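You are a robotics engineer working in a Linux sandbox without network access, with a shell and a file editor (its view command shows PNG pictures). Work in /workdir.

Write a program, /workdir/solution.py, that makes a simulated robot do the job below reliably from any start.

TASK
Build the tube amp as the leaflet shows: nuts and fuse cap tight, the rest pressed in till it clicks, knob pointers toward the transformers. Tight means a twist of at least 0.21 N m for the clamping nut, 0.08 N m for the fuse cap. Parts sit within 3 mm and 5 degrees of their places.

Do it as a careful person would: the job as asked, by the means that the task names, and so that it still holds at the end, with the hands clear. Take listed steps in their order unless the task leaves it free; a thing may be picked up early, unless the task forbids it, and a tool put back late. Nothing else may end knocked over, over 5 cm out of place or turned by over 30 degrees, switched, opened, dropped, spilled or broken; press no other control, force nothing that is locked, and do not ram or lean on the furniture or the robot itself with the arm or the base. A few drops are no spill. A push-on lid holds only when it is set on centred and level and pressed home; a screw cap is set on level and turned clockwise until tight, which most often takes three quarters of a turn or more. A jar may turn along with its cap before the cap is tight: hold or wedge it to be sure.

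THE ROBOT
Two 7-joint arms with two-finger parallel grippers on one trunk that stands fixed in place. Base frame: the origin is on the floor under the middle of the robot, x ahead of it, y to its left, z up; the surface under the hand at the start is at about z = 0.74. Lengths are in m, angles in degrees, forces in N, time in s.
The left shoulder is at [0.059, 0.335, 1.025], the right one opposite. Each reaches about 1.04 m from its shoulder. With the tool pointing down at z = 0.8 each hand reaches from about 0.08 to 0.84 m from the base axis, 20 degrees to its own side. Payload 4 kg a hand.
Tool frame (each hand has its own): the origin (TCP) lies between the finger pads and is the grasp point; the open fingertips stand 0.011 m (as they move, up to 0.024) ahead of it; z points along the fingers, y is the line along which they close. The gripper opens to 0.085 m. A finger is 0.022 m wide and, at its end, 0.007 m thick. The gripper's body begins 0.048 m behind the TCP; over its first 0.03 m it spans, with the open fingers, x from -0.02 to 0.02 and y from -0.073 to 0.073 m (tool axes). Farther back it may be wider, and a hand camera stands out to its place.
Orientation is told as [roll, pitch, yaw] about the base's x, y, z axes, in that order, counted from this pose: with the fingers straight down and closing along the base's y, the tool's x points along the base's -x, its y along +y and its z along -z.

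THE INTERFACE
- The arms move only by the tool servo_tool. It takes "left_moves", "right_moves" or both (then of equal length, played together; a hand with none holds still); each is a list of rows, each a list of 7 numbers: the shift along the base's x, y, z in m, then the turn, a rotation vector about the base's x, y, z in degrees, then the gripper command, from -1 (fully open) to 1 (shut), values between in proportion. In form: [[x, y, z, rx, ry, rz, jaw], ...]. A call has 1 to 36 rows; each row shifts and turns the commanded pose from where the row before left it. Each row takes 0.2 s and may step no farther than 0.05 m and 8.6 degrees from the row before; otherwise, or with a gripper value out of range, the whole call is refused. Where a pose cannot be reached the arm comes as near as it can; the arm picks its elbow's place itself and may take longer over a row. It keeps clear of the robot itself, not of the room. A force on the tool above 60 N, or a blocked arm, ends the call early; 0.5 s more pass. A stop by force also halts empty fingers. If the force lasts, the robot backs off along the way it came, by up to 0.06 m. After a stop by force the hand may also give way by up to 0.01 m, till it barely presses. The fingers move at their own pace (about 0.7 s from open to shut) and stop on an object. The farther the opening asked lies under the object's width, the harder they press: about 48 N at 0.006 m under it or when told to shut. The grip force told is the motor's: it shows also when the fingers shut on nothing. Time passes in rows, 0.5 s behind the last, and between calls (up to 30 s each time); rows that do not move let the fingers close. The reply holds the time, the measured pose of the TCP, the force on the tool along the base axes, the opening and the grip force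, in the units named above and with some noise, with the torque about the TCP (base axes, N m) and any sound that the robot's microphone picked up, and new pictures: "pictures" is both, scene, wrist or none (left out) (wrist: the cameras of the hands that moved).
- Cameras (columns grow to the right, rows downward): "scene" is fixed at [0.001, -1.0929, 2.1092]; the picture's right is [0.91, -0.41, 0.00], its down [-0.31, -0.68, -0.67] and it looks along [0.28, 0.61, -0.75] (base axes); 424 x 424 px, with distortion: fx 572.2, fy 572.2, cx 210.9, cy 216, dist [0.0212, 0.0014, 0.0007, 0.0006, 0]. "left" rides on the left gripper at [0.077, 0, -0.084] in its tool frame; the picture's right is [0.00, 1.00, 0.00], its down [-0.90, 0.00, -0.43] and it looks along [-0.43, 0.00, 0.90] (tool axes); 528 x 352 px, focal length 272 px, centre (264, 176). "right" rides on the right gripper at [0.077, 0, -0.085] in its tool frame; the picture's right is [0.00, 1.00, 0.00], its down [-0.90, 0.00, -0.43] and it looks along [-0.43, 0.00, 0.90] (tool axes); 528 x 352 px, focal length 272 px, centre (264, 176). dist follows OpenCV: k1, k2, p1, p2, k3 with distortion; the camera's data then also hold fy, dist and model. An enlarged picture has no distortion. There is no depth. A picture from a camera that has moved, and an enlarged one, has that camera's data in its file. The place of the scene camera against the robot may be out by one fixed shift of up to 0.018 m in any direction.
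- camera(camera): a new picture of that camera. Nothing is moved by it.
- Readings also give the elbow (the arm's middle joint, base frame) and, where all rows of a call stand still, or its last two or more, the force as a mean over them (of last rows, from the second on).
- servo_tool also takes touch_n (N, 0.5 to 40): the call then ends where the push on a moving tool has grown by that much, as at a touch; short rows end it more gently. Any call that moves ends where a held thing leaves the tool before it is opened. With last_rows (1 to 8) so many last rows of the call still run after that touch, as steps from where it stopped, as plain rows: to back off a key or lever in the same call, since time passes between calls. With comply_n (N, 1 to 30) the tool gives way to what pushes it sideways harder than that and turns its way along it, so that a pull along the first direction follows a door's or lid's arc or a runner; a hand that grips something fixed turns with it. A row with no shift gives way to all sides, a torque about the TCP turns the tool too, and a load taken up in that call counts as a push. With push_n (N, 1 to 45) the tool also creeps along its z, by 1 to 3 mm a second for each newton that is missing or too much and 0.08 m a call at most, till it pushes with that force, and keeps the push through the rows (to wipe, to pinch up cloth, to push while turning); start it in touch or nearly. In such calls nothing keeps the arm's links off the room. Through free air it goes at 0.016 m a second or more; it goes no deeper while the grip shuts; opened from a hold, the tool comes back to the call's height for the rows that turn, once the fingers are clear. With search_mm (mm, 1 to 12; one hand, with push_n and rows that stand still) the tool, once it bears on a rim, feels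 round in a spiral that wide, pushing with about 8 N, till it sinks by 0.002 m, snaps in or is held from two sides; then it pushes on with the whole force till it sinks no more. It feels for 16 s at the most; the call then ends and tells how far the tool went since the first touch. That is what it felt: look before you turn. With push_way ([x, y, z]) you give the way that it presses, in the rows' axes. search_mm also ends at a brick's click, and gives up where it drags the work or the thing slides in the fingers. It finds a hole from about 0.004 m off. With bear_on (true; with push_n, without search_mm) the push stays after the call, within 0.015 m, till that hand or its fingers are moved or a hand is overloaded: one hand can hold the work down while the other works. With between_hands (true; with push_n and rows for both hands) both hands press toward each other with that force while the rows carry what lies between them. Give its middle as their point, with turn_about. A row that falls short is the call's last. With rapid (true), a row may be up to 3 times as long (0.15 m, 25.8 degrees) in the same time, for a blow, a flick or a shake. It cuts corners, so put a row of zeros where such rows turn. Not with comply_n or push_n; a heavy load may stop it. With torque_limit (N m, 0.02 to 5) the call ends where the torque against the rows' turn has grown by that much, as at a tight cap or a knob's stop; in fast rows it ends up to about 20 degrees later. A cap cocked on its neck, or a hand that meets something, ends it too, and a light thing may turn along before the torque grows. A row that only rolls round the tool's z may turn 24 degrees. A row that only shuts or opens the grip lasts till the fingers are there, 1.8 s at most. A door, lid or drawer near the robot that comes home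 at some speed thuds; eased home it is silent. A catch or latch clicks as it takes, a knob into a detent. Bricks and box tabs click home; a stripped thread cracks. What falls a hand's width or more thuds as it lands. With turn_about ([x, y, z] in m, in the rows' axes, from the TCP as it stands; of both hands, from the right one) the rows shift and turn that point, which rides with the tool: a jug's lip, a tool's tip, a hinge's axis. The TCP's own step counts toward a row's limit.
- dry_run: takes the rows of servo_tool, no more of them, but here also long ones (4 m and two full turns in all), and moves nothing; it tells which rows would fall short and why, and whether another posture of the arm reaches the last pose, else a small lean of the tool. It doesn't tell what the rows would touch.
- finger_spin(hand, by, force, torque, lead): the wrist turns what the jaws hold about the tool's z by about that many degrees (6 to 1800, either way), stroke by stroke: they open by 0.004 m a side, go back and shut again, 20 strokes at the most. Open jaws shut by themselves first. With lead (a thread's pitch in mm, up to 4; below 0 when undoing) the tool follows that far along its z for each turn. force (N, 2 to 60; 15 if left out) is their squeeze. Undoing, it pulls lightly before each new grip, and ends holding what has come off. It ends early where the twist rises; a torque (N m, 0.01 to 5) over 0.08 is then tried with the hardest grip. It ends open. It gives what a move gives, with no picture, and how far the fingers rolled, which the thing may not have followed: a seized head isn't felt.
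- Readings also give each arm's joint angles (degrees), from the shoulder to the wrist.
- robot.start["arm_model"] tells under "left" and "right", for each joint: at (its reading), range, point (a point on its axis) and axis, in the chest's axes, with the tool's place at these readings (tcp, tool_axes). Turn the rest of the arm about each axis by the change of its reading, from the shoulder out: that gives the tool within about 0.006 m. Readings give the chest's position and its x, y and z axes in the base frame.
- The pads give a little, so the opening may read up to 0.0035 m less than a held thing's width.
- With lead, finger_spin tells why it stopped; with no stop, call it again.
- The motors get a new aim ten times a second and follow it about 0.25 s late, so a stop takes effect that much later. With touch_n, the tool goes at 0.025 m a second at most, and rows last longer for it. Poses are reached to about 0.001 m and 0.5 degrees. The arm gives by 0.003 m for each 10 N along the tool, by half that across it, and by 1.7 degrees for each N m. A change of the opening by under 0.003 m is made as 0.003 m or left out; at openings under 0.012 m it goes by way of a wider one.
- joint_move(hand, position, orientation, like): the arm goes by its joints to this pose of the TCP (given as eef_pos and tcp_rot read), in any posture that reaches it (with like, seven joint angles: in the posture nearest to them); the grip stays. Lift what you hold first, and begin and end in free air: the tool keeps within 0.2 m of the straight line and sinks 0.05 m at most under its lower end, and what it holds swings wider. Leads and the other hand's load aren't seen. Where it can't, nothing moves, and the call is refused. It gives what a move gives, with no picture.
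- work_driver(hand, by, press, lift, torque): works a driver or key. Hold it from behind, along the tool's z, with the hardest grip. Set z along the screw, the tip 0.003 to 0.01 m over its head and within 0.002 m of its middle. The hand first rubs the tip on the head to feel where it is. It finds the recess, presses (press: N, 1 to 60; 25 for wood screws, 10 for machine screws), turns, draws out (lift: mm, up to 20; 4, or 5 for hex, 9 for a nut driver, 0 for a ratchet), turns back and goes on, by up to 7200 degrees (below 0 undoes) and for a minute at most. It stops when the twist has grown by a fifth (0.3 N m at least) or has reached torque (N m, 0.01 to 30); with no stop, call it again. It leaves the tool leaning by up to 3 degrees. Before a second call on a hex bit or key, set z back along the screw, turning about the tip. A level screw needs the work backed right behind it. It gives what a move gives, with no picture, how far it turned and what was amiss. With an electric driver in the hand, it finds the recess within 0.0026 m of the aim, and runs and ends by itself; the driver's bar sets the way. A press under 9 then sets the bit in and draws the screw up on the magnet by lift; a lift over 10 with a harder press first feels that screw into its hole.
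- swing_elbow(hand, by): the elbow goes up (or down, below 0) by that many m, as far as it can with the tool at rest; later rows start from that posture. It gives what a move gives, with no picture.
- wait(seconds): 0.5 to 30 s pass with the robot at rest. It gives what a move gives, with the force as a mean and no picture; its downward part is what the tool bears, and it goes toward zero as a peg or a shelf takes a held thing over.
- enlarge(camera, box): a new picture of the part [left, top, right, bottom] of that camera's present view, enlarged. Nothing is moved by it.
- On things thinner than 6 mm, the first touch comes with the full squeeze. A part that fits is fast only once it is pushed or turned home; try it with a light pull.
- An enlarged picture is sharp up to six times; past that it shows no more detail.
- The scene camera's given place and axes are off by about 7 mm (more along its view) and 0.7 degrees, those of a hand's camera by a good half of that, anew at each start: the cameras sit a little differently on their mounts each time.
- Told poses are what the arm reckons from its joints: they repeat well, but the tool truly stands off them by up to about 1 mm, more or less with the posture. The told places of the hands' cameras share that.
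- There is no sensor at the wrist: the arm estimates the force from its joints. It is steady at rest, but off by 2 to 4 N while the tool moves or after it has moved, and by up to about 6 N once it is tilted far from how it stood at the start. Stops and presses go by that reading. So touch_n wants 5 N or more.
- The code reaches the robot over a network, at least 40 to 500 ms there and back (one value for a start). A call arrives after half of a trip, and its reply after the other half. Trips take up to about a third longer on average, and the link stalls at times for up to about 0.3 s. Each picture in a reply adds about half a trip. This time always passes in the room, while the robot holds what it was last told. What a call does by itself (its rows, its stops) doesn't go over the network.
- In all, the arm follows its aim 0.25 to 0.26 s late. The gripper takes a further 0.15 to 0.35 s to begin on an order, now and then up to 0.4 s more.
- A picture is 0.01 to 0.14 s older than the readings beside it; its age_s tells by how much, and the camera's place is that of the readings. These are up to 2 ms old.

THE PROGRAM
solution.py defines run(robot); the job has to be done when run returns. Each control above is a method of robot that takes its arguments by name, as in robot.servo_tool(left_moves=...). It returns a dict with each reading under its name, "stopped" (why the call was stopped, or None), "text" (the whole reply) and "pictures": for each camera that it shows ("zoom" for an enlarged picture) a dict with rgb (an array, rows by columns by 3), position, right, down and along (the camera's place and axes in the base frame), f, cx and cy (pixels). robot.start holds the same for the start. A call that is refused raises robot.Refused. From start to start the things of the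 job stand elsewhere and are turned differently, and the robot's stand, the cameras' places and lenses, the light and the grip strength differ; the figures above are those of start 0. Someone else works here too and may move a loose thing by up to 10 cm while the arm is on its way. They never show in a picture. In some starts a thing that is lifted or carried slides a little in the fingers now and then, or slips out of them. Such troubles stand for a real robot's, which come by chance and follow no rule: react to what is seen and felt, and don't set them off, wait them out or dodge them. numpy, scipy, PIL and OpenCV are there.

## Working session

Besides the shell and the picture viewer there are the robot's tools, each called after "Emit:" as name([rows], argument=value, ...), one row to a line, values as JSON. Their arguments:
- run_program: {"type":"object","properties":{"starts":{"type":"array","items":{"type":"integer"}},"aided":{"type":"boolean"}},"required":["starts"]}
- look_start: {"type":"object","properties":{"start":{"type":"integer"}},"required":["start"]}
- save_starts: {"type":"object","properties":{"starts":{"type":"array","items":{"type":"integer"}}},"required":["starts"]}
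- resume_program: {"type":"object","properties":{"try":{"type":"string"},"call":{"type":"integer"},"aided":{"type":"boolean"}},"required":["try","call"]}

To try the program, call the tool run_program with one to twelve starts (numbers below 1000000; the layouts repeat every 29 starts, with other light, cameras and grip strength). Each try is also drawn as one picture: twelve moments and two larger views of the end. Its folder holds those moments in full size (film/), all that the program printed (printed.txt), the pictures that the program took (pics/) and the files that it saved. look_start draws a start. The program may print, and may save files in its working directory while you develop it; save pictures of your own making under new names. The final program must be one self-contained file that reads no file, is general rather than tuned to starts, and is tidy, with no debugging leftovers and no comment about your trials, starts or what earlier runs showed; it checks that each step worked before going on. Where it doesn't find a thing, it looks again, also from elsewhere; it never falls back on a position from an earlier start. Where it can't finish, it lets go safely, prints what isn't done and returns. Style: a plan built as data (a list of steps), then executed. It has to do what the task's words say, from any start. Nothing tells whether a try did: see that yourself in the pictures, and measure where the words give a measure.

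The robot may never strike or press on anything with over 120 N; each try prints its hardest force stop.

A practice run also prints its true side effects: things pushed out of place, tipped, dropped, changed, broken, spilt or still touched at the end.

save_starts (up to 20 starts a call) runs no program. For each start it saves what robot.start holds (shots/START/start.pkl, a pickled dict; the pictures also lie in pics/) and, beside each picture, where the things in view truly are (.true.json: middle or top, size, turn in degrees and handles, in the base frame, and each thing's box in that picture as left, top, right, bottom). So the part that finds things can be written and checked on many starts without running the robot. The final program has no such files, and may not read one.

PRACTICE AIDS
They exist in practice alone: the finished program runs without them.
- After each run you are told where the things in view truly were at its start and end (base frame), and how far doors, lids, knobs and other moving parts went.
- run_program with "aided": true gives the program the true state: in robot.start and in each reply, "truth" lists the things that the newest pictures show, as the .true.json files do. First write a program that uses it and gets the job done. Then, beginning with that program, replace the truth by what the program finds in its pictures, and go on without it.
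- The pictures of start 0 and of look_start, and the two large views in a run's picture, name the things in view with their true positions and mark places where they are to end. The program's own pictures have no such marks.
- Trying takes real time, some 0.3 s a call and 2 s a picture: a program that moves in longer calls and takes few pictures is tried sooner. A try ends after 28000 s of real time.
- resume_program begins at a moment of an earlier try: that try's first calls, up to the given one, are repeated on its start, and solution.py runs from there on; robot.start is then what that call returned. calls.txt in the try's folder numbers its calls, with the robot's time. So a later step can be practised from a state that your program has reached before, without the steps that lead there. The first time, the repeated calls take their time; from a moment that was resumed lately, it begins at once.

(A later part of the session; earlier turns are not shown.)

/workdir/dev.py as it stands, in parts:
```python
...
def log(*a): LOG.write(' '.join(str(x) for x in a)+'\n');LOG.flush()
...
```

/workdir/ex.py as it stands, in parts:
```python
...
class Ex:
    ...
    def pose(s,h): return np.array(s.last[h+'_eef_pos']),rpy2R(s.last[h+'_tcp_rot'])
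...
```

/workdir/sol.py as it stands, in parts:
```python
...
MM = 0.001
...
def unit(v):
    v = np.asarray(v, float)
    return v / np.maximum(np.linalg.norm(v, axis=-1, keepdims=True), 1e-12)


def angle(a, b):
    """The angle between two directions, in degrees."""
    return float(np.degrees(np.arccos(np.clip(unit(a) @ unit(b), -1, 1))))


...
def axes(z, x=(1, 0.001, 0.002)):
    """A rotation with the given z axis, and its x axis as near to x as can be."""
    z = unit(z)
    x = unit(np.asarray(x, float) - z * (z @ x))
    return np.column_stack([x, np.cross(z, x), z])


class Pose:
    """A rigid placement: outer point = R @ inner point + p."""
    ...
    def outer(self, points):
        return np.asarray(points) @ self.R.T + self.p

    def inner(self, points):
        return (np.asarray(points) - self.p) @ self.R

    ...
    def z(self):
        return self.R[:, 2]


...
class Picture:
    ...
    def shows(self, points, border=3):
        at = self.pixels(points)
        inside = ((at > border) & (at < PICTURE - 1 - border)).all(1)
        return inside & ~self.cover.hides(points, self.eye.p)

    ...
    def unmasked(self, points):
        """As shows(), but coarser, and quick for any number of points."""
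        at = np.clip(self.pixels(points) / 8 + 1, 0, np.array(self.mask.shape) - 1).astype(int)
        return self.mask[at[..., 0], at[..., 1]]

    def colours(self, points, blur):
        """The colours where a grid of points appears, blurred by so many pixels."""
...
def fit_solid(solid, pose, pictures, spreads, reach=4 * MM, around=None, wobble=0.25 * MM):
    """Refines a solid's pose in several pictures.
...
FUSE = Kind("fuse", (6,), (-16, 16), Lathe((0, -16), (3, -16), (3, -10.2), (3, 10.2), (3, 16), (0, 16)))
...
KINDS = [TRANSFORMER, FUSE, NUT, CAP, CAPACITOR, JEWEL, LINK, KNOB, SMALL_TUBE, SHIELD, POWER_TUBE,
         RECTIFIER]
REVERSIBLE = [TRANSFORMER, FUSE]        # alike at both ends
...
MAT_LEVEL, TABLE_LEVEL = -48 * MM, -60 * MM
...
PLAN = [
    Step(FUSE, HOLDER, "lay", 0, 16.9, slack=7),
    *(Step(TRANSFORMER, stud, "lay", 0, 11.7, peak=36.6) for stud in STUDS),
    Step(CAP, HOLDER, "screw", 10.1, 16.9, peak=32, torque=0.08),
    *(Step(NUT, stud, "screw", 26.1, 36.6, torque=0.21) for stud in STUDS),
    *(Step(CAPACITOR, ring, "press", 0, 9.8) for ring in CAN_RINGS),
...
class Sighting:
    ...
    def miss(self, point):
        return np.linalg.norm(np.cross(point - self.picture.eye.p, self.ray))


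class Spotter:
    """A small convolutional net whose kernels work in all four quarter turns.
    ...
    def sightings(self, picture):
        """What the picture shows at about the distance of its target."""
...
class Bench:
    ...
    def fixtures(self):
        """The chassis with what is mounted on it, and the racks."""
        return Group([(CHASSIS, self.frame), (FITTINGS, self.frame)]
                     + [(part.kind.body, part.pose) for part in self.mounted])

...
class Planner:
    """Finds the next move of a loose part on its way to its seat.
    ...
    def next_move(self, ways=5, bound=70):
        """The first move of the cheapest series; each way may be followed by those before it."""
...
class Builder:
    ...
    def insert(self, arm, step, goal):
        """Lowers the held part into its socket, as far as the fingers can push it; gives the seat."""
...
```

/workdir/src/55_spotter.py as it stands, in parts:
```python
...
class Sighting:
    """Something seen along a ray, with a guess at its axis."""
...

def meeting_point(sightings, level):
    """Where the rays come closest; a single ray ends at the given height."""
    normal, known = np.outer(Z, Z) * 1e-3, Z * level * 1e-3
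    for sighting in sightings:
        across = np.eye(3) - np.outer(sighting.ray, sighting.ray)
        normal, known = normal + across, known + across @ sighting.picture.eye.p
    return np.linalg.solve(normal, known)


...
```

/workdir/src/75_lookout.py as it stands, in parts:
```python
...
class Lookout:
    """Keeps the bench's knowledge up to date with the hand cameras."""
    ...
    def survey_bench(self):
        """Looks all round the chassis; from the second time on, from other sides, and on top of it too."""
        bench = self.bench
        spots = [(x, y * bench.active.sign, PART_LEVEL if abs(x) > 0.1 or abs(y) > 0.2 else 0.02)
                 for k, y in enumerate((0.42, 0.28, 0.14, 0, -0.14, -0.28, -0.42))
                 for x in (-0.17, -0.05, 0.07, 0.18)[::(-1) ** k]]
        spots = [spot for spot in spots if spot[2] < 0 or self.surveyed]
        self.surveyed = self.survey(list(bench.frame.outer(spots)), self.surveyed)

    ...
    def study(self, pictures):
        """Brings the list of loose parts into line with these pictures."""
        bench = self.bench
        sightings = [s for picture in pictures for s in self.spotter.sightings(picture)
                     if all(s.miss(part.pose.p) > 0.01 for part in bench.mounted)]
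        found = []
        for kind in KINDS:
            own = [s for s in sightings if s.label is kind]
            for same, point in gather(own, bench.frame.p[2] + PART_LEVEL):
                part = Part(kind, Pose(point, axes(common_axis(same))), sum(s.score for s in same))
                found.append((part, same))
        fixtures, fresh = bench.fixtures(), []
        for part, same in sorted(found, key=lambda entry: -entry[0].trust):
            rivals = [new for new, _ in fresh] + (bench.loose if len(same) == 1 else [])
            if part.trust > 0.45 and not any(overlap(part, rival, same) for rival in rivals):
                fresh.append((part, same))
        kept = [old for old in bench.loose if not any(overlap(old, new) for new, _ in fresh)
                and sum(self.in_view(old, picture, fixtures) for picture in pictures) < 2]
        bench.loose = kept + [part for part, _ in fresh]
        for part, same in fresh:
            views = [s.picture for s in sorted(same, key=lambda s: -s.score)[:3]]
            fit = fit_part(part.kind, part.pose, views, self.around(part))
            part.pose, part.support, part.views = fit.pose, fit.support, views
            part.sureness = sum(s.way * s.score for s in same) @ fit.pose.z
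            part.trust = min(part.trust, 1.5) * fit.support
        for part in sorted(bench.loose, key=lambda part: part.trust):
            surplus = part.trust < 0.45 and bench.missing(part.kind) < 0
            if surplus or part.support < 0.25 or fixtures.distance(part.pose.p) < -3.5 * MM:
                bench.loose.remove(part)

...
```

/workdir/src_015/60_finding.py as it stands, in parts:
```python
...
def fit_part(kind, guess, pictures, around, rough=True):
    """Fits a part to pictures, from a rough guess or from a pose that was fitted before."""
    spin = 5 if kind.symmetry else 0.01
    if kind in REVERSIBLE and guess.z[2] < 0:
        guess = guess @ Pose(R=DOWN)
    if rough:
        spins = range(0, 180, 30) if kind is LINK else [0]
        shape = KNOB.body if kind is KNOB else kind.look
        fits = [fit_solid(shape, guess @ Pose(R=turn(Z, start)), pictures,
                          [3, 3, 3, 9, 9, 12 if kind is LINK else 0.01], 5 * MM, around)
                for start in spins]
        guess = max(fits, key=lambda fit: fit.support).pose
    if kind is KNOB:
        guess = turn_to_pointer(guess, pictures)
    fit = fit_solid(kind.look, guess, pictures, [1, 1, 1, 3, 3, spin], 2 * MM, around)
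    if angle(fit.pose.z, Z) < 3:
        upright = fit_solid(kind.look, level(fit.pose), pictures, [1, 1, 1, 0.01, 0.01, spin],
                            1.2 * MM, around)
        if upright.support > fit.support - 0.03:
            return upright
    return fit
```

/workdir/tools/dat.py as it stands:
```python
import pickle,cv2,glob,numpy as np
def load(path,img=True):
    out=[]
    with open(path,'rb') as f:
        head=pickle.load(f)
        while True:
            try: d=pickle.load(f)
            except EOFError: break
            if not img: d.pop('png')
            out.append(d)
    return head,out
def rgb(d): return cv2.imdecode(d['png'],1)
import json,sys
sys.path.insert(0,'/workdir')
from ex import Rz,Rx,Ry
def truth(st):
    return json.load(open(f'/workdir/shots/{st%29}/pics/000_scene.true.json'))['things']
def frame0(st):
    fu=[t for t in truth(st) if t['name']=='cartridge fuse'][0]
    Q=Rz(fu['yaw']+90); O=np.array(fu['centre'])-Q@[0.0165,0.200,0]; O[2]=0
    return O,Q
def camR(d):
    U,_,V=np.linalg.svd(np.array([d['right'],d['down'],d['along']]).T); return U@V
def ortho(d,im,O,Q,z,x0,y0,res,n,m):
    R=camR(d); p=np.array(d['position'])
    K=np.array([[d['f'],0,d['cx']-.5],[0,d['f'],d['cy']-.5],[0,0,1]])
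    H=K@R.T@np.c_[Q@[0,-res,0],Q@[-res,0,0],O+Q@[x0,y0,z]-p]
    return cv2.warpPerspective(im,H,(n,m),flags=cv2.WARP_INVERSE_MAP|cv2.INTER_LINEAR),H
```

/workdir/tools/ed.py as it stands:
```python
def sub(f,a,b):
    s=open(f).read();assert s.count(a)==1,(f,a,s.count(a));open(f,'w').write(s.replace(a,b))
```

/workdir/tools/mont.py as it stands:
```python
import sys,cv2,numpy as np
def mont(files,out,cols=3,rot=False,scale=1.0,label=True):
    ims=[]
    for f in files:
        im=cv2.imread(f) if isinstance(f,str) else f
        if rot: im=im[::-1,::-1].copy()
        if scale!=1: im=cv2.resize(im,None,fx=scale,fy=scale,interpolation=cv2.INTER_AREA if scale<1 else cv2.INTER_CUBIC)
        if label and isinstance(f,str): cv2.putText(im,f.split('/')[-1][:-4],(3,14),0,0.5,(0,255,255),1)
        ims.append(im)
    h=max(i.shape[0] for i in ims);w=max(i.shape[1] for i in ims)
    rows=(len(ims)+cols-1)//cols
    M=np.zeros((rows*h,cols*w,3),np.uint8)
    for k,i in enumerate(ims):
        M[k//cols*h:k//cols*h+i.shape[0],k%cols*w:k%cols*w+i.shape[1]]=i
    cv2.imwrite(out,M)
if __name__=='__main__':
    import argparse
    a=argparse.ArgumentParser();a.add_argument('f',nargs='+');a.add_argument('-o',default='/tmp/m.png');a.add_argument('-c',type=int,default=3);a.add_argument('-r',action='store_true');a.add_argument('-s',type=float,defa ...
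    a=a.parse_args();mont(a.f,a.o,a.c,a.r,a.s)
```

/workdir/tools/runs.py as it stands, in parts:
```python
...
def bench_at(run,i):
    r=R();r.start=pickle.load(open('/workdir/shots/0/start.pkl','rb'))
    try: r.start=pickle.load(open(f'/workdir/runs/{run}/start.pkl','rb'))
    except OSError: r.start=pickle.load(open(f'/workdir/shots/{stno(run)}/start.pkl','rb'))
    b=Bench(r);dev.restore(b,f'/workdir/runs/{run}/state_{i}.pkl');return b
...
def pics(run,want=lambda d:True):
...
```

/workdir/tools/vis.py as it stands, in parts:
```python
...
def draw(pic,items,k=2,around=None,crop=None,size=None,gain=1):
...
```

```bash
cd /workdir; for s in 1 4; do grep -v "^#" runs/016_start$s/log.txt | cut -c1-170 | awk 'NR<2||NR>20'; done
```

```text
  survey 22 pics 44 missing {}
   tube shield [ 117.1 -111.9  -33.9] tilt 90 az 108 sup 0.56 sure 3.9 n3
=== step 0 fuse call 160 t 216 cpu 8 pic69 real 289
  inspect pic70 fuse [ 15.8 199.6 -33.1] tilt 0 az 90 sup 0.65 sure 9.6 n2
  move fuse left lean 0 cost 2.0 seat open 18 goal [60. -0. 16.] up 1 cpu 8
The fuse: test drop.
  inspect pic74 GONE fuse
  survey 4 pics 8 missing {'fuse': 1}
  survey 28 pics 56 missing {'fuse': 1}
  survey 28 pics 56 missing {'fuse': 1}
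  survey 28 pics 56 missing {'fuse': 1}
  survey 28 pics 56 missing {'fuse': 1}
  survey 28 pics 56 missing {'fuse': 1}
  move None
Traceback (most recent call last):
  File "/workdir/dev.py", line 94, in run
    try: b.do(sol.PLAN[i])
         ~~~~^^^^^^^^^^^^^
  File "/workdir/dev.py", line 33, in g
    r=f(self,*a,**k)
  File "/workdir/sol.py", line 2172, in do
    raise Trouble(f"the {step.kind.name} could not be mounted")
sol.Trouble: the fuse could not be mounted

FAILED 0 fuse
=== step 1 ring transformer call 906 t 1260 cpu 36 pic363 real 2101
  inspect pic364 ring transformer [-63.6 311.6 -34.8] tilt 0 az 164 sup 0.63 sure -0.0 n2
  move ring transformer left lean 0 cost 1.3 seat open 66 goal [ 50. 105.  13.] up 1 cpu 37
  load pic366 True [0.23, 0.28, 0.59, 0.58] 40 [-0.  0. -0.] [ 0.  0. -0.]
  chassis 0.68 [-0.05 -0.09 -0.02]
  home [583.3 243.2 823. ]
  seen pic369 [ 0.2 -0.4 -0.4] tilt 0.0 spin -0.0 sup 0.66
=== step 3 fuse cap call 936 t 1306 cpu 38 pic370 real 2195
  inspect pic371 fuse cap [-138.1  -99.7  -35.4] tilt 0 az 79 sup 0.54 sure 11.3 n2
  move fuse cap left lean 0 cost 0.9 seat open 37 goal [60. -0. 23.] up 1 cpu 38
  load pic373 True [0.26, 0.23, 0.51, 0.38] 40 [0. 0. 0.] [-0. -0. -0.]
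  chassis 0.64 [-0.24 -0.14 -0.02]
  home [605.5 140.  837.9]
  seen pic376 [0.2 0.  0.2] tilt 0.0 spin -0.0 sup 0.61
=== step 6 can capacitor call 966 t 1414 cpu 39 pic377 real 2540
  inspect pic378 can capacitor [-188.4 -261.8  -34.8] tilt 89 az 48 sup 0.68 sure 9.3 n2
  move can capacitor right lean 60 cost 7.7 seat open 40 goal [56. 45. 24.] up 1 cpu 40
  load pic380 True [0.47, 0.38, 0.45, 0.45] 40 [-0.  0. -0.] [-0.  0.  0.]
  chassis 0.63 [-0.01  0.26  0.  ]
  home [582.1 190.7 837.9]
END call 999 t 1469 cpu 40 real 2667 snaps 1 0
  survey 22 pics 44 missing {}
   pointer knob [  59.3 -183.7  -38.4] tilt 0 az 8 sup 0.74 sure 12.3 n3
=== step 0 fuse call 159 t 228 cpu 8 pic69 real 309
  inspect pic70 fuse [ 14.9 199.9 -32.6] tilt 0 az -99 sup 0.49 sure 9.7 n2
  move fuse left lean 0 cost 2.0 seat open 18 goal [60. -0. 16.] up 1 cpu 8
The fuse: test drop.
  inspect pic74 GONE fuse
  survey 4 pics 8 missing {'fuse': 1}
  survey 28 pics 56 missing {'fuse': 1}
  survey 28 pics 56 missing {'fuse': 1}
  survey 28 pics 56 missing {'fuse': 1}
  survey 28 pics 56 missing {'fuse': 1}
  survey 28 pics 56 missing {'fuse': 1}
  move None
Traceback (most recent call last):
  File "/workdir/dev.py", line 94, in run
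    try: b.do(sol.PLAN[i])
         ~~~~^^^^^^^^^^^^^
  File "/workdir/dev.py", line 33, in g
    r=f(self,*a,**k)
  File "/workdir/sol.py", line 2172, in do
    raise Trouble(f"the {step.kind.name} could not be mounted")
sol.Trouble: the fuse could not be mounted

FAILED 0 fuse
=== step 1 ring transformer call 915 t 1395 cpu 36 pic363 real 2360
  inspect pic364 ring transformer [-200.8  179.7  -38.1] tilt 21 az 179 sup 0.61 sure -0.3 n2
  move ring transformer left lean 45 cost 5.4 seat open 66 goal [ 50. 105.  13.] up 1 cpu 37
  load pic366 True [0.19, 0.25, 0.21, 0.49] 40 [-0. -0.  0.] [-0. -0.  0.]
  chassis 0.53 [-0.58  0.07 -0.06]
  home [506.  160.7 823.8]
  seen pic369 [ 0.2 -0.  -0.4] tilt 0.0 spin 0.0 sup 0.60
=== step 3 fuse cap call 951 t 1447 cpu 38 pic370 real 2507
  inspect pic371 fuse cap [  42.3 -298.   -35.4] tilt 0 az 122 sup 0.53 sure 10.9 n2
  move fuse cap right lean 0 cost 1.1 seat open 37 goal [60. -0. 23.] up 1 cpu 39
  load pic373 True [0.21, 0.17, 0.39, 0.38] 40 [ 0.  0. -0.] [0. 0. 0.]
  chassis 0.58 [-0.35  0.07 -0.01]
  home [510.6  51.2 837.6]
  seen pic376 [-0.  -0.2  0.4] tilt 0.0 spin 0.0 sup 0.63
=== step 6 can capacitor call 983 t 1551 cpu 39 pic377 real 2886
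  inspect pic378 can capacitor [-156.7 -167.9  -35.4] tilt 90 az 6 sup 0.60 sure 11.0 n2
  move can capacitor right lean 60 cost 11.6 seat open 34 goal [56. 45. 24.] up 1 cpu 41
  load pic380 True [0.34, 0.36, 0.44, 0.43] 40 [ 0. -0. -0.] [-0. -0.  0.]
  chassis 0.57 [0.18 0.17 0.  ]
  home [489.6  97.4 830.3]
END call 1016 t 1606 cpu 42 real 3073 snaps 1 0
```

```bash
cd /workdir/tools; cat runs.py vis.py; ls -la ../net ../runs/016_start1 | head -50
```

```text
import sys,pickle,glob,re,cv2,numpy as np
sys.path.insert(0,'/workdir');sys.path.insert(0,'/workdir/tools')
from vis import *
import dev
np.set_printoptions(precision=2,suppress=True,linewidth=200)
class R: pass
def bench_at(run,i):
    r=R();r.start=pickle.load(open('/workdir/shots/0/start.pkl','rb'))
    try: r.start=pickle.load(open(f'/workdir/runs/{run}/start.pkl','rb'))
    except OSError: r.start=pickle.load(open(f'/workdir/shots/{stno(run)}/start.pkl','rb'))
    b=Bench(r);dev.restore(b,f'/workdir/runs/{run}/state_{i}.pkl');return b
def lines(run): return open(f'/workdir/runs/{run}/log.txt').read().split('\n')
def nums(s): return np.array([float(x) for x in re.findall(r'-?\d+\.?\d*',s)])
mk=lambda L:[Part(KINDS[k],Pose(*q),t,s) for k,q,s,t in L]
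def pics(run,want=lambda d:True):
    out=[];f=open(f'/workdir/runs/{run}/pics.pkl','rb');i=-1
    while True:
        try: d=pickle.load(f)
        except EOFError: return out
        i+=1;d['i']=i
        if not want(d): continue
        p,Rm=d['told']
        P=Picture(dict(rgb=cv2.imdecode(d['jpg'],1)[...,::-1].copy(),f=d['f'],cx=d['c'][0]+.5,cy=d['c'][1]+.5,right=Rm[:,0],down=Rm[:,1],along=Rm[:,2],position=p),d['side'],Pose(*d['tool']),d['opening'],Pose(*d['mount']),d['target'])
        P.i,P.n,P.by,P.load,P.loose,P.mounted,P.frame,P.run=i,d['n'],d['by'],d['load'] and mk([d['load']])[0],mk(d['loose']),mk(d['mounted']),Pose(*d['frame']),run
        out.append(P)
import sys,pickle,glob,json,time,cv2,numpy as np
sys.path.insert(0,'/workdir');sys.path.insert(0,'/workdir/tools')
from sol import *
import dat,ex
from mont import mont
_u,_,_v=np.linalg.svd(ex.CAMR); CAM=Pose([0.076,0.0003,-0.0845],_u@_v)
def pics_of(path,mounts=None,tags=None):
    h,D=dat.load(path); out=[]; last={}
    for i,d in enumerate(D):
        if 'tp' in d: last[d['hand']]=d
        if tags and d['tag'] not in tags: continue
        l=last[d['hand']]; d['rgb']=dat.rgb(d); del d['png']
        p=Picture(d,d['hand'],Pose(l['tp'],ex.rpy2R(l['trot'])),l['width'],mounts[d['hand']] if mounts else Pose())
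        p.tag=d['tag']; p.i=i; p.joints=l['joints']; out.append(p)
    return out
def draw(pic,items,k=2,around=None,crop=None,size=None,gain=1):
    im=pic.rgb[...,::-1]
    if gain!=1: im=np.clip(im*gain,0,255).astype(np.uint8)
    o=np.zeros(2)
    if crop is not None:
        c=pic.pixels(crop[0]); r=crop[1]*pic.f/pic.eye.inner(crop[0])[2]; k=size/(2*r); o=c-r+.5
        im=cv2.warpAffine(im,np.array([[k,0,-(o[0]-.5)*k-.5],[0,k,-(o[1]-.5)*k-.5]]),(size,size),flags=cv2.INTER_CUBIC)
    else: im=cv2.resize(im,None,fx=k,fy=k,interpolation=cv2.INTER_CUBIC)
    for it in items:
        solid,pose=it[:2]; col=it[2] if len(it)>2 else (0,255,0)
        t=trace_solid(pic,solid,pose,.001,around)
        for q,s in zip((pic.pixels(t.points)+.5-o)*k-.5,t.support()):
            cv2.circle(im,(int(q[0]*16),int(q[1]*16)),13,col if s>.25 else (255,0,255),-1,cv2.LINE_AA,4)
    return im
def stno(path): return int(path.split('start')[-1].split('/')[0])
CAL=pickle.load(open('/workdir/cal.pkl','rb'))
def run_pics(path,tags=('wide','zoom','cal','calz','ov')): return pics_of('/workdir/'+path,CAL[path][1],tags)
def side_view(pic,pose,w,h,res=.0002):
    """image of the plane through the part's axis (horizontal in the image), facing the camera"""
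    up=unit(np.cross(pic.eye.p-pose.p,pose.z))
    a,b=np.meshgrid((np.arange(w)-w/2+.5)*res,(h/2-.5-np.arange(h))*res)
    uv=pic.pixels(pose.p+a[...,None]*pose.z+b[...,None]*up).astype(np.float32)
    return cv2.remap(pic.rgb,uv,None,cv2.INTER_CUBIC)[...,::-1].copy()
def grid(im,res=.2,z0=0):
    h,w=im.shape[:2]; o=im.copy()
    for z in range(-100,101,5):
        x=int(w/2+(z-z0)/res); cv2.line(o,(x,0),(x,h),(0,255,255) if z%10==0 else (255,255,0),1)
        y=int(h/2+z/res); cv2.line(o,(0,y),(w,y),(0,255,255) if z%10==0 else (255,255,0),1)
    o=cv2.addWeighted(im,.8,o,.2,0)
    for z in range(-100,101,10): cv2.putText(o,str(z),(int(w/2+(z-z0)/res)-8,10),0,.35,(0,0,255),1)
    return o
KEY=dict(zip('transformer fuse nut cap capacitor jewel link knob small shield power rectifier'.split(),KINDS))
def pick(P,c,around,n=8,margin=20):
    V=[p for p in P if p.shows(c[None],margin)[0] and not around.hides(c[None]+Z*.005,p.eye.p)[0] and angle(p.eye.p-c,Z)<62]
    out=[]
    while V and len(out)<n:
        sc=[np.linalg.norm(p.eye.p-c)/p.f/MM*(1+2*sum(np.exp(-(angle(p.eye.p-c,o.eye.p-c)/20)**2) for o in out)) for p in V]
        out.append(V.pop(int(np.argmin(sc))))
    return out
../net:
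total 888
drwxr-xr-x  2 agent agent   4096 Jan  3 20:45 .
drwxr-xr-x 11 agent agent   4096 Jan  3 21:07 ..
-rw-r--r--  1 agent agent   5739 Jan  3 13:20 data.py
-rw-r--r--  1 agent agent   2918 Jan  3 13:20 nn.py
-rw-r--r--  1 agent agent    770 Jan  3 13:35 pack.py
-rw-r--r--  1 agent agent   1817 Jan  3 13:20 prep.py
-rw-r--r--  1 agent agent 432532 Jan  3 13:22 t0.pkl
-rw-r--r--  1 agent agent   4625 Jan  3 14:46 t1.log
-rw-r--r--  1 agent agent 432532 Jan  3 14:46 t1.pkl
-rw-r--r--  1 agent agent   2967 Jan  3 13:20 train.py

../runs/016_start1:
total 26832
drwxr-xr-x  4 agent agent     4096 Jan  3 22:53 .
drwxr-xr-x 50 agent agent     4096 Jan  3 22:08 ..
-rw-r--r--  1 agent agent    20292 Jan  1  1970 calls.txt
drwxr-xr-x  2 agent agent     4096 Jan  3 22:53 film
-rw-r--r--  1 agent agent  1183600 Jan  1  1970 film.png
-rw-r--r--  1 agent agent    61211 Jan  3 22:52 log.txt
drwxr-xr-x  2 agent agent    36864 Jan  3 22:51 pics
-rw-r--r--  1 agent agent 26097353 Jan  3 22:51 pics.pkl
-rw-r--r--  1 agent agent       14 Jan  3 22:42 printed.txt
-rw-r--r--  1 agent agent      495 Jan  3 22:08 solution.py
-rw-r--r--  1 agent agent     4979 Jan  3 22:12 state_0.pkl
-rw-r--r--  1 agent agent     4797 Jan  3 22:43 state_1.pkl
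-rw-r--r--  1 agent agent     4790 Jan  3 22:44 state_3.pkl
-rw-r--r--  1 agent agent     4784 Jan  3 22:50 state_6.pkl
-rw-r--r--  1 agent agent     4778 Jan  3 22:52 state_end.pkl
```

```bash
cd /workdir/tools; cat > /tmp/f1.py <<'E'
import sys;sys.path.insert(0,'/workdir/tools')
from runs import *
S=Spotter();ims=[]
for run,c in(('016_start1',[.509,.32,.755]),('016_start4',[.441,.273,.755])):
    c=np.array(c);P=[p for p in pics(run,lambda d:71<d['i']<200) if p.shows(c[None],30)[0]]
    for p in P[:8]:
        s=[x for x in S.sightings(p) if x.miss(c)<.015]
        print(run,p.i,[(getattr(x.label,'name',''),round(float(x.score),2)) for x in s])
        ims.append(draw(p,[],crop=(c,.03),size=240))
cv2.imwrite('/tmp/a.png',np.vstack([np.hstack(ims[k:k+4]) for k in range(0,16,4)]))
E
python3 /tmp/f1.py
```

```text
016_start1 72 []
016_start1 73 []
016_start1 74 []
016_start1 75 []
016_start1 76 []
016_start1 77 []
016_start1 78 []
016_start1 79 []
016_start4 72 []
016_start4 73 []
016_start4 74 []
016_start4 75 []
016_start4 76 []
016_start4 77 []
016_start4 78 []
016_start4 80 []
```

View /tmp/a.png

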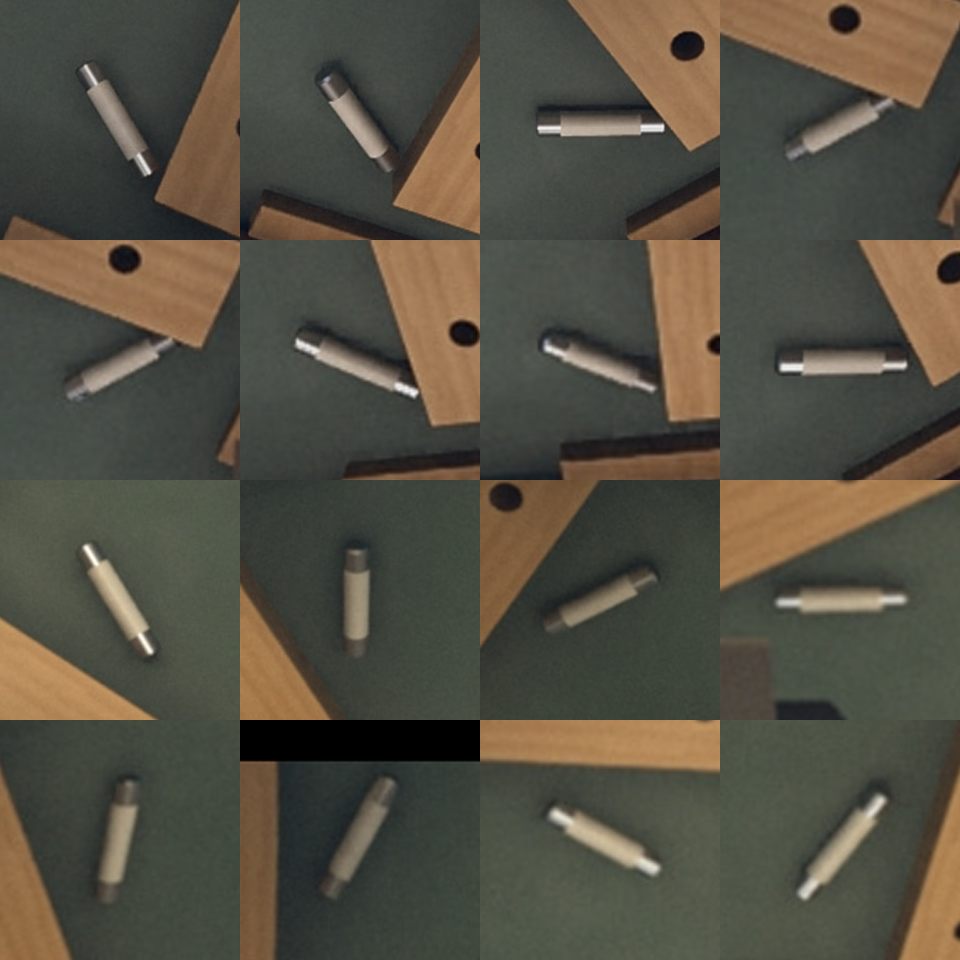

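```bash
cd /workdir/tools; python3 - <<'E'
from ed import sub
sub('../src/55_spotter.py','''def meeting_point(''','''def lying_fuses(picture, level):
    """Sightings of the fuse as it would lie at that height: a light bar on a dark ground."""
    grid = np.mgrid[-0.14:0.14:MM, -0.14:0.14:MM, 0:1].T[0] + [*picture.target[:2], level]
    red = np.log(picture.colours(grid, 1)[..., 0] + 10)
    rise = cv2.morphologyEx(red, cv2.MORPH_TOPHAT, cv2.getStructuringElement(cv2.MORPH_ELLIPSE, (11, 11)))
    blobs, _ = ndimage.label(ndimage.binary_opening(rise > 0.25, np.ones((3, 3))) & picture.unmasked(grid))
    found = []
    for k in np.flatnonzero(abs(np.bincount(blobs.ravel()) - 160) < 80):
        points = grid[blobs == k]
        variances, ways = np.linalg.eigh(np.cov(points.T))
        _, width, length = np.sqrt(12 * abs(variances))
        ground = red[abs(ndimage.distance_transform_edt(blobs != k) - 6) < 3]
        plain = np.mean(abs(ground - np.median(ground)) < 0.15) > 0.6
        if plain and 4 * MM < width < 8.5 * MM and 0.017 < length < 0.036:
            ray = unit(points.mean(0) - picture.eye.p)
            found.append(Sighting(FUSE, 0.44, picture, ray, np.outer(ways[:, 2], ways[:, 2]), 0 * ray))
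    return found


def meeting_point(''')
sub('../src/75_lookout.py','''        found = []
        for kind in KINDS:''','''        if not bench.mounted and all(s.label is not FUSE for s in sightings):
            level = bench.frame.p[2] + MAT_LEVEL + FUSE.body.radius
            sightings += [s for picture in pictures for s in lying_fuses(picture, level)]
        found = []
        for kind in KINDS:''')
E
sed -i 's/            level = bench.frame.p\[2\] + MAT_LEVEL + FUSE.body.radius/            height = bench.frame.p[2] + MAT_LEVEL + FUSE.body.radius/; s/lying_fuses(picture, level)\]/lying_fuses(picture, height)]/' ../src/75_lookout.py
cd ..; python3 build.py; cat > /tmp/f1.py <<'E'
import sys;sys.path.insert(0,'/workdir/tools')
from runs import *
for run,c in(('016_start1',[.509,.32,.755]),('016_start4',[.441,.273,.755])):
    c=np.array(c);P=pics(run,lambda d:71<d['i']<250);n=h=0;F=[]
    for p in P:
        s=lying_fuses(p,.755);n+=p.shows(c[None],30)[0];h+=any(x.miss(c)<.005 for x in s);F+=[(p.i,(p.frame.inner(meeting_point([x],.755))*1e3).round()[:2].tolist()) for x in s if x.miss(c)>.005]
    print(run,n,h,F)
    b=bench_at(run,1);lo=Lookout(b);lo.study(P[:2])
    for p in b.loose:
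        if p.kind is FUSE:
            print(p.pose.p*1e3,p.pose.z,p.support,p.trust);t=time.time();m=Planner(b,p,PLAN[0]).next_move();print(m and (m.cost,m.final,angle(m.hold.tool.z,-Z),m.hold.tool.p*1e3),time.time()-t)
E
OMP_NUM_THREADS=1 python3 /tmp/f1.py
```

```text
016_start1 37 30 [(77, [193.0, 202.0]), (79, [-3.0, 69.0]), (81, [-16.0, 114.0]), (82, [-3.0, 80.0]), (86, [76.0, 311.0]), (89, [130.0, 254.0]), (94, [92.0, 271.0]), (101, [7.0, 113.0]), (102, [7.0, 113.0]), (103, [-11.0, -15.0]), (103, [7.0, 113.0]), (104, [2.0, 80.0]), (105, [-5.0, 81.0]), (106, [219.0, 62.0]), (108, [246.0, -103.0]), (108, [242.0, 42.0]), (109, [221.0, -31.0]), (116, [-65.0, -143.0]), (117, [-76.0, -71.0]), (122, [3.0, -21.0]), (131, [-184.0, -242.0]), (146, [-25.0, -267.0]), (151, [-27.0, -268.0]), (154, [-177.0, -255.0]), (155, [-176.0, -254.0]), (156, [-169.0, -266.0]), (157, [-30.0, -35.0]), (159, [210.0, -121.0]), (163, [98.0, 37.0]), (164, [-32.0, 136.0]), (168, [0.0, -53.0]), (170, [-145.0, -22.0]), (173, [-9.0, 134.0]), (174, [-8.0, 132.0]), (175, [-22.0, 95.0]), (176, [-26.0, 102.0]), (177, [78.0, 355.0]), (210, [76.0, 177.0]), (213, [20.0, 131.0]), (213, [-187.0, 157.0]), (214, [1.0, 102.0]), (215, [-56.0, 32.0]), (215, [2.0, 102.0]), (218, [9.0, 120.0]), (220, [207.0, 72.0]), (230, [-192.0, -255.0]), (231, [-66.0, -28.0]), (232, [-191.0, -258.0]), (236, [3.0, -22.0])]
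[508.58 319.63 755.23] [ 0.87 -0.48 -0.02] 0.6485938098404417 0.5707625526595886
(np.float64(37.569782411962144), False, 75.0, array([ 0.1 , 25.18, -2.25])) 23.998680114746094
016_start4 29 28 [(75, [-31.0, 103.0]), (78, [16.0, 154.0]), (80, [-192.0, 172.0]), (80, [-80.0, 278.0]), (81, [-2.0, 79.0]), (82, [-19.0, 112.0]), (84, [-180.0, 187.0]), (92, [194.0, 149.0]), (95, [103.0, 177.0]), (97, [-188.0, 262.0]), (97, [60.0, 271.0]), (99, [-181.0, 170.0]), (101, [6.0, 17.0]), (101, [-23.0, 212.0]), (102, [-65.0, 36.0]), (102, [-10.0, 107.0]), (103, [-68.0, -72.0]), (103, [-10.0, 107.0]), (104, [97.0, 9.0]), (106, [203.0, 158.0]), (112, [-60.0, -112.0]), (112, [36.0, -61.0]), (112, [-37.0, -41.0]), (112, [-35.0, 68.0]), (117, [-64.0, -37.0]), (120, [-13.0, -23.0]), (157, [-81.0, -76.0]), (159, [-152.0, -134.0]), (166, [16.0, 61.0]), (167, [38.0, 64.0]), (167, [29.0, 119.0]), (168, [-154.0, -128.0]), (168, [-1.0, 132.0]), (169, [-55.0, 56.0]), (170, [60.0, 48.0]), (170, [-1.0, 134.0]), (170, [49.0, 230.0]), (171, [223.0, 89.0]), (171, [209.0, 175.0]), (176, [41.0, 52.0]), (179, [12.0, 110.0]), (187, [-204.0, 171.0]), (207, [98.0, 30.0]), (209, [59.0, 276.0]), (213, [-195.0, 179.0]), (214, [-182.0, 13.0]), (214, [-8.0, 113.0]), (217, [73.0, 196.0]), (218, [97.0, 25.0]), (222, [15.0, 22.0]), (222, [-52.0, 66.0]), (223, [-68.0, 48.0]), (224, [-69.0, -57.0]), (224, [-67.0, 48.0]), (225, [37.0, -61.0]), (225, [-36.0, -41.0]), (225, [-34.0, 68.0]), (228, [-140.0, -181.0]), (228, [-40.0, -136.0]), (229, [-59.0, -120.0]), (231, [-151.0, -121.0]), (231, [-58.0, -33.0]), (247, [69.0, -478.0])]
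[441.46 272.61 755.2 ] [-0.47 -0.88  0.04] 0.5724634275492289 0.5037678162433213
(np.float64(19.718025693812464), True, 59.99999999999999, array([ -0.05, -25.17,  17.53])) 3.3182671070098877
```

```bash
cd /workdir/tools; python3 - <<'E'
from ed import sub
f='../src/55_spotter.py'
sub(f,'''        ground = red[abs(ndimage.distance_transform_edt(blobs != k) - 6) < 3]
        plain = np.mean(abs(ground - np.median(ground)) < 0.15) > 0.6
        if plain and 4 * MM < width < 8.5 * MM and 0.017 < length < 0.036:
            ray = unit(points.mean(0) - picture.eye.p)
            found.append(Sighting(FUSE, 0.44, picture, ray, np.outer(ways[:, 2], ways[:, 2]), 0 * ray))
''','''        if 4 * MM < width < 8.5 * MM and 0.017 < length < 0.036:
            guess = Pose(points.mean(0), axes(ways[:, 2], Z))
            fit = fit_solid(FUSE.look, guess, [picture], [0.3, 1, 3, 4, 0.3, 0.01], 4 * MM, around)
            if fit.support > 0.42 and fit.points > 50:
                ray = unit(fit.pose.p - picture.eye.p)
                found.append(Sighting(FUSE, 0.44, picture, ray, np.outer(fit.pose.z, fit.pose.z), 0 * ray))
''')
sub(f,"def lying_fuses(picture, level):","def lying_fuses(picture, level, around):")
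sub('../src/75_lookout.py','lying_fuses(picture, height)]','lying_fuses(picture, height, fixtures)]')
sub('../src/75_lookout.py','''        bench = self.bench
        sightings = [s for''','''        bench, fixtures = self.bench, self.bench.fixtures()
        sightings = [s for''')
sub('../src/75_lookout.py','''        found = []
        for kind in KINDS:''','''        found, fresh = [], []
        for kind in KINDS:''')
sub('../src/75_lookout.py','''        fixtures, fresh = bench.fixtures(), []
''','')
sub('../src/60_finding.py',"    if kind in REVERSIBLE and guess.z[2] < 0:","    if rough and kind in REVERSIBLE and guess.z[2] < 0:")
E
cd ..; python3 build.py; sed -i 's/lying_fuses(p,.755)/lying_fuses(p,.755,Group([(CHASSIS,p.frame),(FITTINGS,p.frame)]))/; s/;t=time.time();m=Planner.*$//' /tmp/f1.py;OMP_NUM_THREADS=1 python3 /tmp/f1.py;  awk '/=== step 3/,0' runs/016_start4/log.txt | cut -c1-200
```

```text
016_start1 37 31 [(77, [184.0, 156.0]), (77, [193.0, 202.0]), (83, [-240.0, 344.0]), (102, [181.0, 162.0]), (106, [219.0, 60.0]), (108, [101.0, -118.0]), (108, [136.0, -109.0]), (108, [246.0, -104.0]), (116, [-227.0, -208.0]), (117, [-225.0, -205.0]), (118, [-164.0, -12.0]), (121, [-227.0, -207.0]), (142, [-189.0, -222.0]), (159, [211.0, -122.0]), (162, [257.0, -278.0]), (162, [216.0, -142.0]), (174, [128.0, 242.0]), (179, [222.0, 85.0]), (182, [188.0, 200.0]), (206, [193.0, 204.0]), (209, [-209.0, 73.0]), (220, [104.0, -124.0]), (230, [-159.0, -16.0]), (231, [-146.0, -20.0]), (233, [-164.0, -12.0]), (235, [244.0, -76.0]), (239, [260.0, -264.0]), (241, [26.0, -360.0])]
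[508.58 319.64 755.22] [-0.87  0.48  0.02] 0.6491370842884232 0.5712406341738124
016_start4 29 27 [(122, [231.0, -14.0]), (125, [-14.0, -234.0]), (127, [223.0, -154.0]), (146, [219.0, -151.0]), (171, [222.0, 88.0]), (171, [210.0, 175.0]), (187, [-203.0, 169.0]), (192, [130.0, 343.0]), (211, [-85.0, 283.0]), (213, [-193.0, 180.0]), (232, [128.0, -164.0]), (233, [128.0, -165.0]), (239, [253.0, -38.0]), (247, [133.0, -427.0])]
[441.47 272.63 755.19] [-0.47 -0.88  0.04] 0.5734062493129931 0.504597499395434
=== step 3 fuse cap call 951 t 1447 cpu 38 pic370 real 2507
#952 t1450 joint l   -> [ 471.9  329.7 1574.2] w62.8 F [-1. -0.  0.] q [ -2 -15   0  60  -2  60 -67]  
#953 t1453 joint r   -> [ 470.7 -250.1  900.4] w85.2 F [ 0. -0.  0.] q [ 10  24   0 105   0  51  18]  
#954 t1454 wait r  {'seconds': 0.5} -> [ 470.7 -250.2  900.3] w85.2 F [-1. -0.  1.]  
#956 t1458 joint r   -> [ 461.7 -217.4  896.5] w85.2 F [-1. -1. -1.] q [ 13  27 -21 108  35  53  65]  
#957 t1459 wait r  {'seconds': 0.5} -> [ 461.6 -217.3  896.6] w85.2 F [-1. -1. -1.]  
  inspect pic371 fuse cap [  42.3 -298.   -35.4] tilt 0 az 122 sup 0.53 sure 10.9 n2
  move fuse cap right lean 0 cost 1.1 seat open 37 goal [60. -0. 23.] up 1 cpu 39
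#959 t1462 joint r   -> [ 477.9 -246.   859.4] w85.2 F [0. 1. 0.] q [ -3  31 -20 106  14  46  95]  
#960 t1463 servo r n1 [0. 0. 0.] j0.14  -> [ 477.9 -245.8  859.5] w36.8 F [0. 1. 0.]  
#962 t1465 servo r n5 [ -0.   0. -40.] j0.14  -> [ 478.2 -245.9  819.9] w36.8 F [ 0. -1.  1.]  
#963 t1468 servo r n5 [  0.  -0. -40.] j0.14 {'touch_n': 10} -> [ 478.2 -245.9  779.4] w36.8 F [ 0. -0.  1.]  
#964 t1469 servo r n1 [0. 0. 0.] j1.00  -> [ 478.3 -245.9  779.6] w24.4 F [ 0. -0.  2.]  
#965 t1470 wait r  {'seconds': 0.5} -> [ 478.3 -245.9  779.6] w24.4 F [ 1. -0.  2.]  
#966 t1472 servo r n3 [ 0.  0. 20.] j1.00  -> [ 478.2 -245.5  799.9] w24.4 F [ 0. -0. -1.]  
#967 t1473 servo r n3 [ 0.  0. 50.] j1.00  -> [ 478.1 -245.9  850.6] w24.4 F [ 1. -0. -1.]  
#968 t1475 joint r   -> [522.5 -51.1 951.7] w24.4 F [-0. -2. -1.] q [ 15  39 -30  73  20  73 113]  
#969 t1476 joint r   -> [510.8  50.9 884.7] w24.4 F [-0.  0. -1.] q [ 23  51 -38  67  30  71 118]  
#970 t1478 servo r n5 [  0.    0.  -10.1] j1.00  -> [511.1  50.7 874.9] w24.4 F [-1. -1. -0.]  
  load pic373 True [0.21, 0.17, 0.39, 0.38] 40 [ 0.  0. -0.] [0. 0. 0.]
  chassis 0.58 [-0.35  0.07 -0.01]
#973 t1481 servo r n7 [ -0.4   0.2 -12.2] j1.00  -> [510.7  51.  862.8] w24.4 F [2. 0. 0.]  
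  home [510.6  51.2 837.6]
#974 t1483 servo r n9 [ -0.1   0.2 -27.9] j1.00 {'touch_n': 7} -> [511.   51.2 841.3] w24.4 F [-0. -1.  2.]  ['stopped in row 8 (right hand): the force on the tool changed by as much as was asked']
#975 t1541 finge r  {'by': 1440, 'force': 25, 'torque': 0.12, 'lead': 1} -> [510.4  51.2 839. ] w36.8 F [-0. -1.  0.]  ['fingers rolled: 709.0', 'strokes: 6', 'stopped: the twist at the wrist rose to 
#976 t1543 servo r n1 [0. 0. 0.] j0.23  -> [510.4  51.2 839. ] w32.8 F [-0. -1.  0.]  
#977 t1544 wait r  {'seconds': 0.5} -> [510.4  51.1 839. ] w32.8 F [-0. -1.  0.]  
#978 t1546 servo r n6 [-0.4 -0.3 60. ] j0.23  -> [509.7  51.  899.6] w32.8 F [-0. -1. -0.]  
#979 t1547 wait r  {'seconds': 0.5} -> [509.4  51.  898.8] w32.8 F [-0. -1. -0.]  
#981 t1550 joint r   -> [477.5  -5.5 942.6] w32.8 F [0. 0. 1.] q [ 13  25 -24 104  -2  30  28]  
#982 t1551 wait r  {'seconds': 0.5} -> [477.6  -5.4 942.2] w32.8 F [0. 0. 0.]  
  seen pic376 [-0.  -0.2  0.4] tilt 0.0 spin 0.0 sup 0.63
=== step 6 can capacitor call 983 t 1551 cpu 39 pic377 real 2886
#984 t1553 joint r   -> [ 285.6 -115.4  900.2] w32.8 F [ 1.  1. -1.] q [ 16  16 -34 123  13  45  33]  
#985 t1554 wait r  {'seconds': 0.5} -> [ 286.  -115.2  900.2] w32.8 F [ 1.  1. -1.]  
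#987 t1558 joint r   -> [ 319.  -106.   896.4] w32.8 F [-1. -0.  1.] q [ 19  28 -19 106  -2  62 -35]  
#988 t1559 wait r  {'seconds': 0.5} -> [ 319.  -105.9  896.6] w32.8 F [-1. -0.  1.]  
  inspect pic378 can capacitor [-156.7 -167.9  -35.4] tilt 90 az 6 sup 0.60 sure 11.0 n2
  move can capacitor right lean 60 cost 11.6 seat open 34 goal [56. 45. 24.] up 1 cpu 41
#990 t1562 joint r   -> [ 331.8 -102.8  854.2] w32.8 F [0. 0. 2.] q [ 20  41 -15  96  -4  70 -27]  
#991 t1563 servo r n1 [0. 0. 0.] j0.20  -> [ 331.6 -103.1  854.4] w32.8 F [0. 0. 2.]  
#993 t1565 servo r n4 [-19.7  -1.2 -34.6] j0.20  -> [ 311.4 -104.6  819.3] w32.8 F [ 0. -0.  0.]  
#994 t1567 servo r n5 [-19.7  -1.2 -34.8] j0.20 {'touch_n': 10} -> [ 292.  -105.7  784.8] w32.8 F [0. 0. 1.]  
#995 t1569 servo r n1 [0. 0. 0.] j1.00  -> [ 292.2 -105.8  784.9] w27.2 F [-0.  1.  0.]  
#996 t1570 wait r  {'seconds': 0.5} -> [ 292.2 -105.8  784.9] w27.2 F [-1.  1.  0.]  
#997 t1571 servo r n3 [ 0.  0. 20.] j1.00  -> [ 292.2 -105.7  804.8] w27.2 F [ 1. -1.  0.]  
#998 t1572 servo r n3 [ 0.  0. 50.] j1.00  -> [ 291.8 -106.2  855.6] w27.2 F [ 1.  1. -2.]  
#999 t1577 joint r   -> [477.2 -61.3 929.5] w27.2 F [-4. -1. -1.] q [  49   36  -15   99   60   70 -101]  
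#1000 t1580 joint r   -> [489.2  97.  886.9] w27.2 F [-3. -1. -1.] q [  62   48  -13  102   92   64 -144]  
#1001 t1582 servo r n7 [  0.   -0.  -32.2] j1.00  -> [489.8  97.  855.3] w27.2 F [-2. -1. -0.]  
  load pic380 True [0.34, 0.36, 0.44, 0.43] 40 [ 0. -0. -0.] [-0. -0.  0.]
  chassis 0.57 [0.18 0.17 0.  ]
#1004 t1585 servo r n7 [  0.1   0.3 -12.2] j1.00  -> [490.1  96.9 843.6] w27.2 F [-3.  0.  1.]  
  home [489.6  97.4 830.3]
#1005 t1587 servo r n6 [ -0.5   0.5 -15.8] j1.00 {'touch_n': 7} -> [490.2  97.8 838.2] w27.2 F [-2. -1.  2.]  ['stopped in row 4 (right hand): the force on the tool changed by as much as was asked']
#1006 t1588 servo r n5 [-2.1 -1.3 -8.7] j1.00  -> [489.7  97.5 836.9] w27.2 F [ 1.  1. 10.]  
#1007 t1590 servo r n3 [ 0.   0.  -1.3] j1.00  -> [489.6  97.5 836.8] w27.2 F [ 0.  0. 13.]  
#1008 t1591 servo r n4 [2.1 1.3 8.6] j1.00  -> [489.9  97.6 837. ] w27.2 F [-1. -0.  2.]  
#1009 t1593 servo r n5 [-2.3 -1.5 -9.3] j1.00  -> [489.6  97.5 836.8] w27.2 F [ 0.  1. 13.]  
#1010 t1594 servo r n5 [-2.3 -1.4 -9.5] j1.00  -> [489.1  97.4 831.4] w27.2 F [ 1.  1. 19.]  ['heard: snap']
#1011 t1596 servo r n5 [ 4.6  2.9 13.5] j1.00  -> [489.5  97.5 831.6] w27.2 F [-2. -2.  1.]  
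#1012 t1597 servo r n1 [0. 0. 0.] j0.16  -> [489.4  97.6 831.6] w36.4 F [-2. -2.  0.]  
#1013 t1598 wait r  {'seconds': 0.5} -> [489.5  97.5 831.6] w36.4 F [-2. -2.  1.]  
#1014 t1600 servo r n7 [-52.1   2.8  29.6] j0.16  -> [437.4 100.  861. ] w36.4 F [-2. -0. -2.]  
#1015 t1603 joint r   -> [ 602.3 -139.7 1148.5] w36.4 F [-2. -0. -1.] q [  32   18   -8   82   46   64 -150]  
#1016 t1606 joint r   -> [ 471.8 -330.6 1574.1] w36.4 F [-2. -0.  0.] q [  -1  -15    0   60   -1   60 -149]  
END call 1016 t 1606 cpu 42 real 3073 snaps 1 0
```

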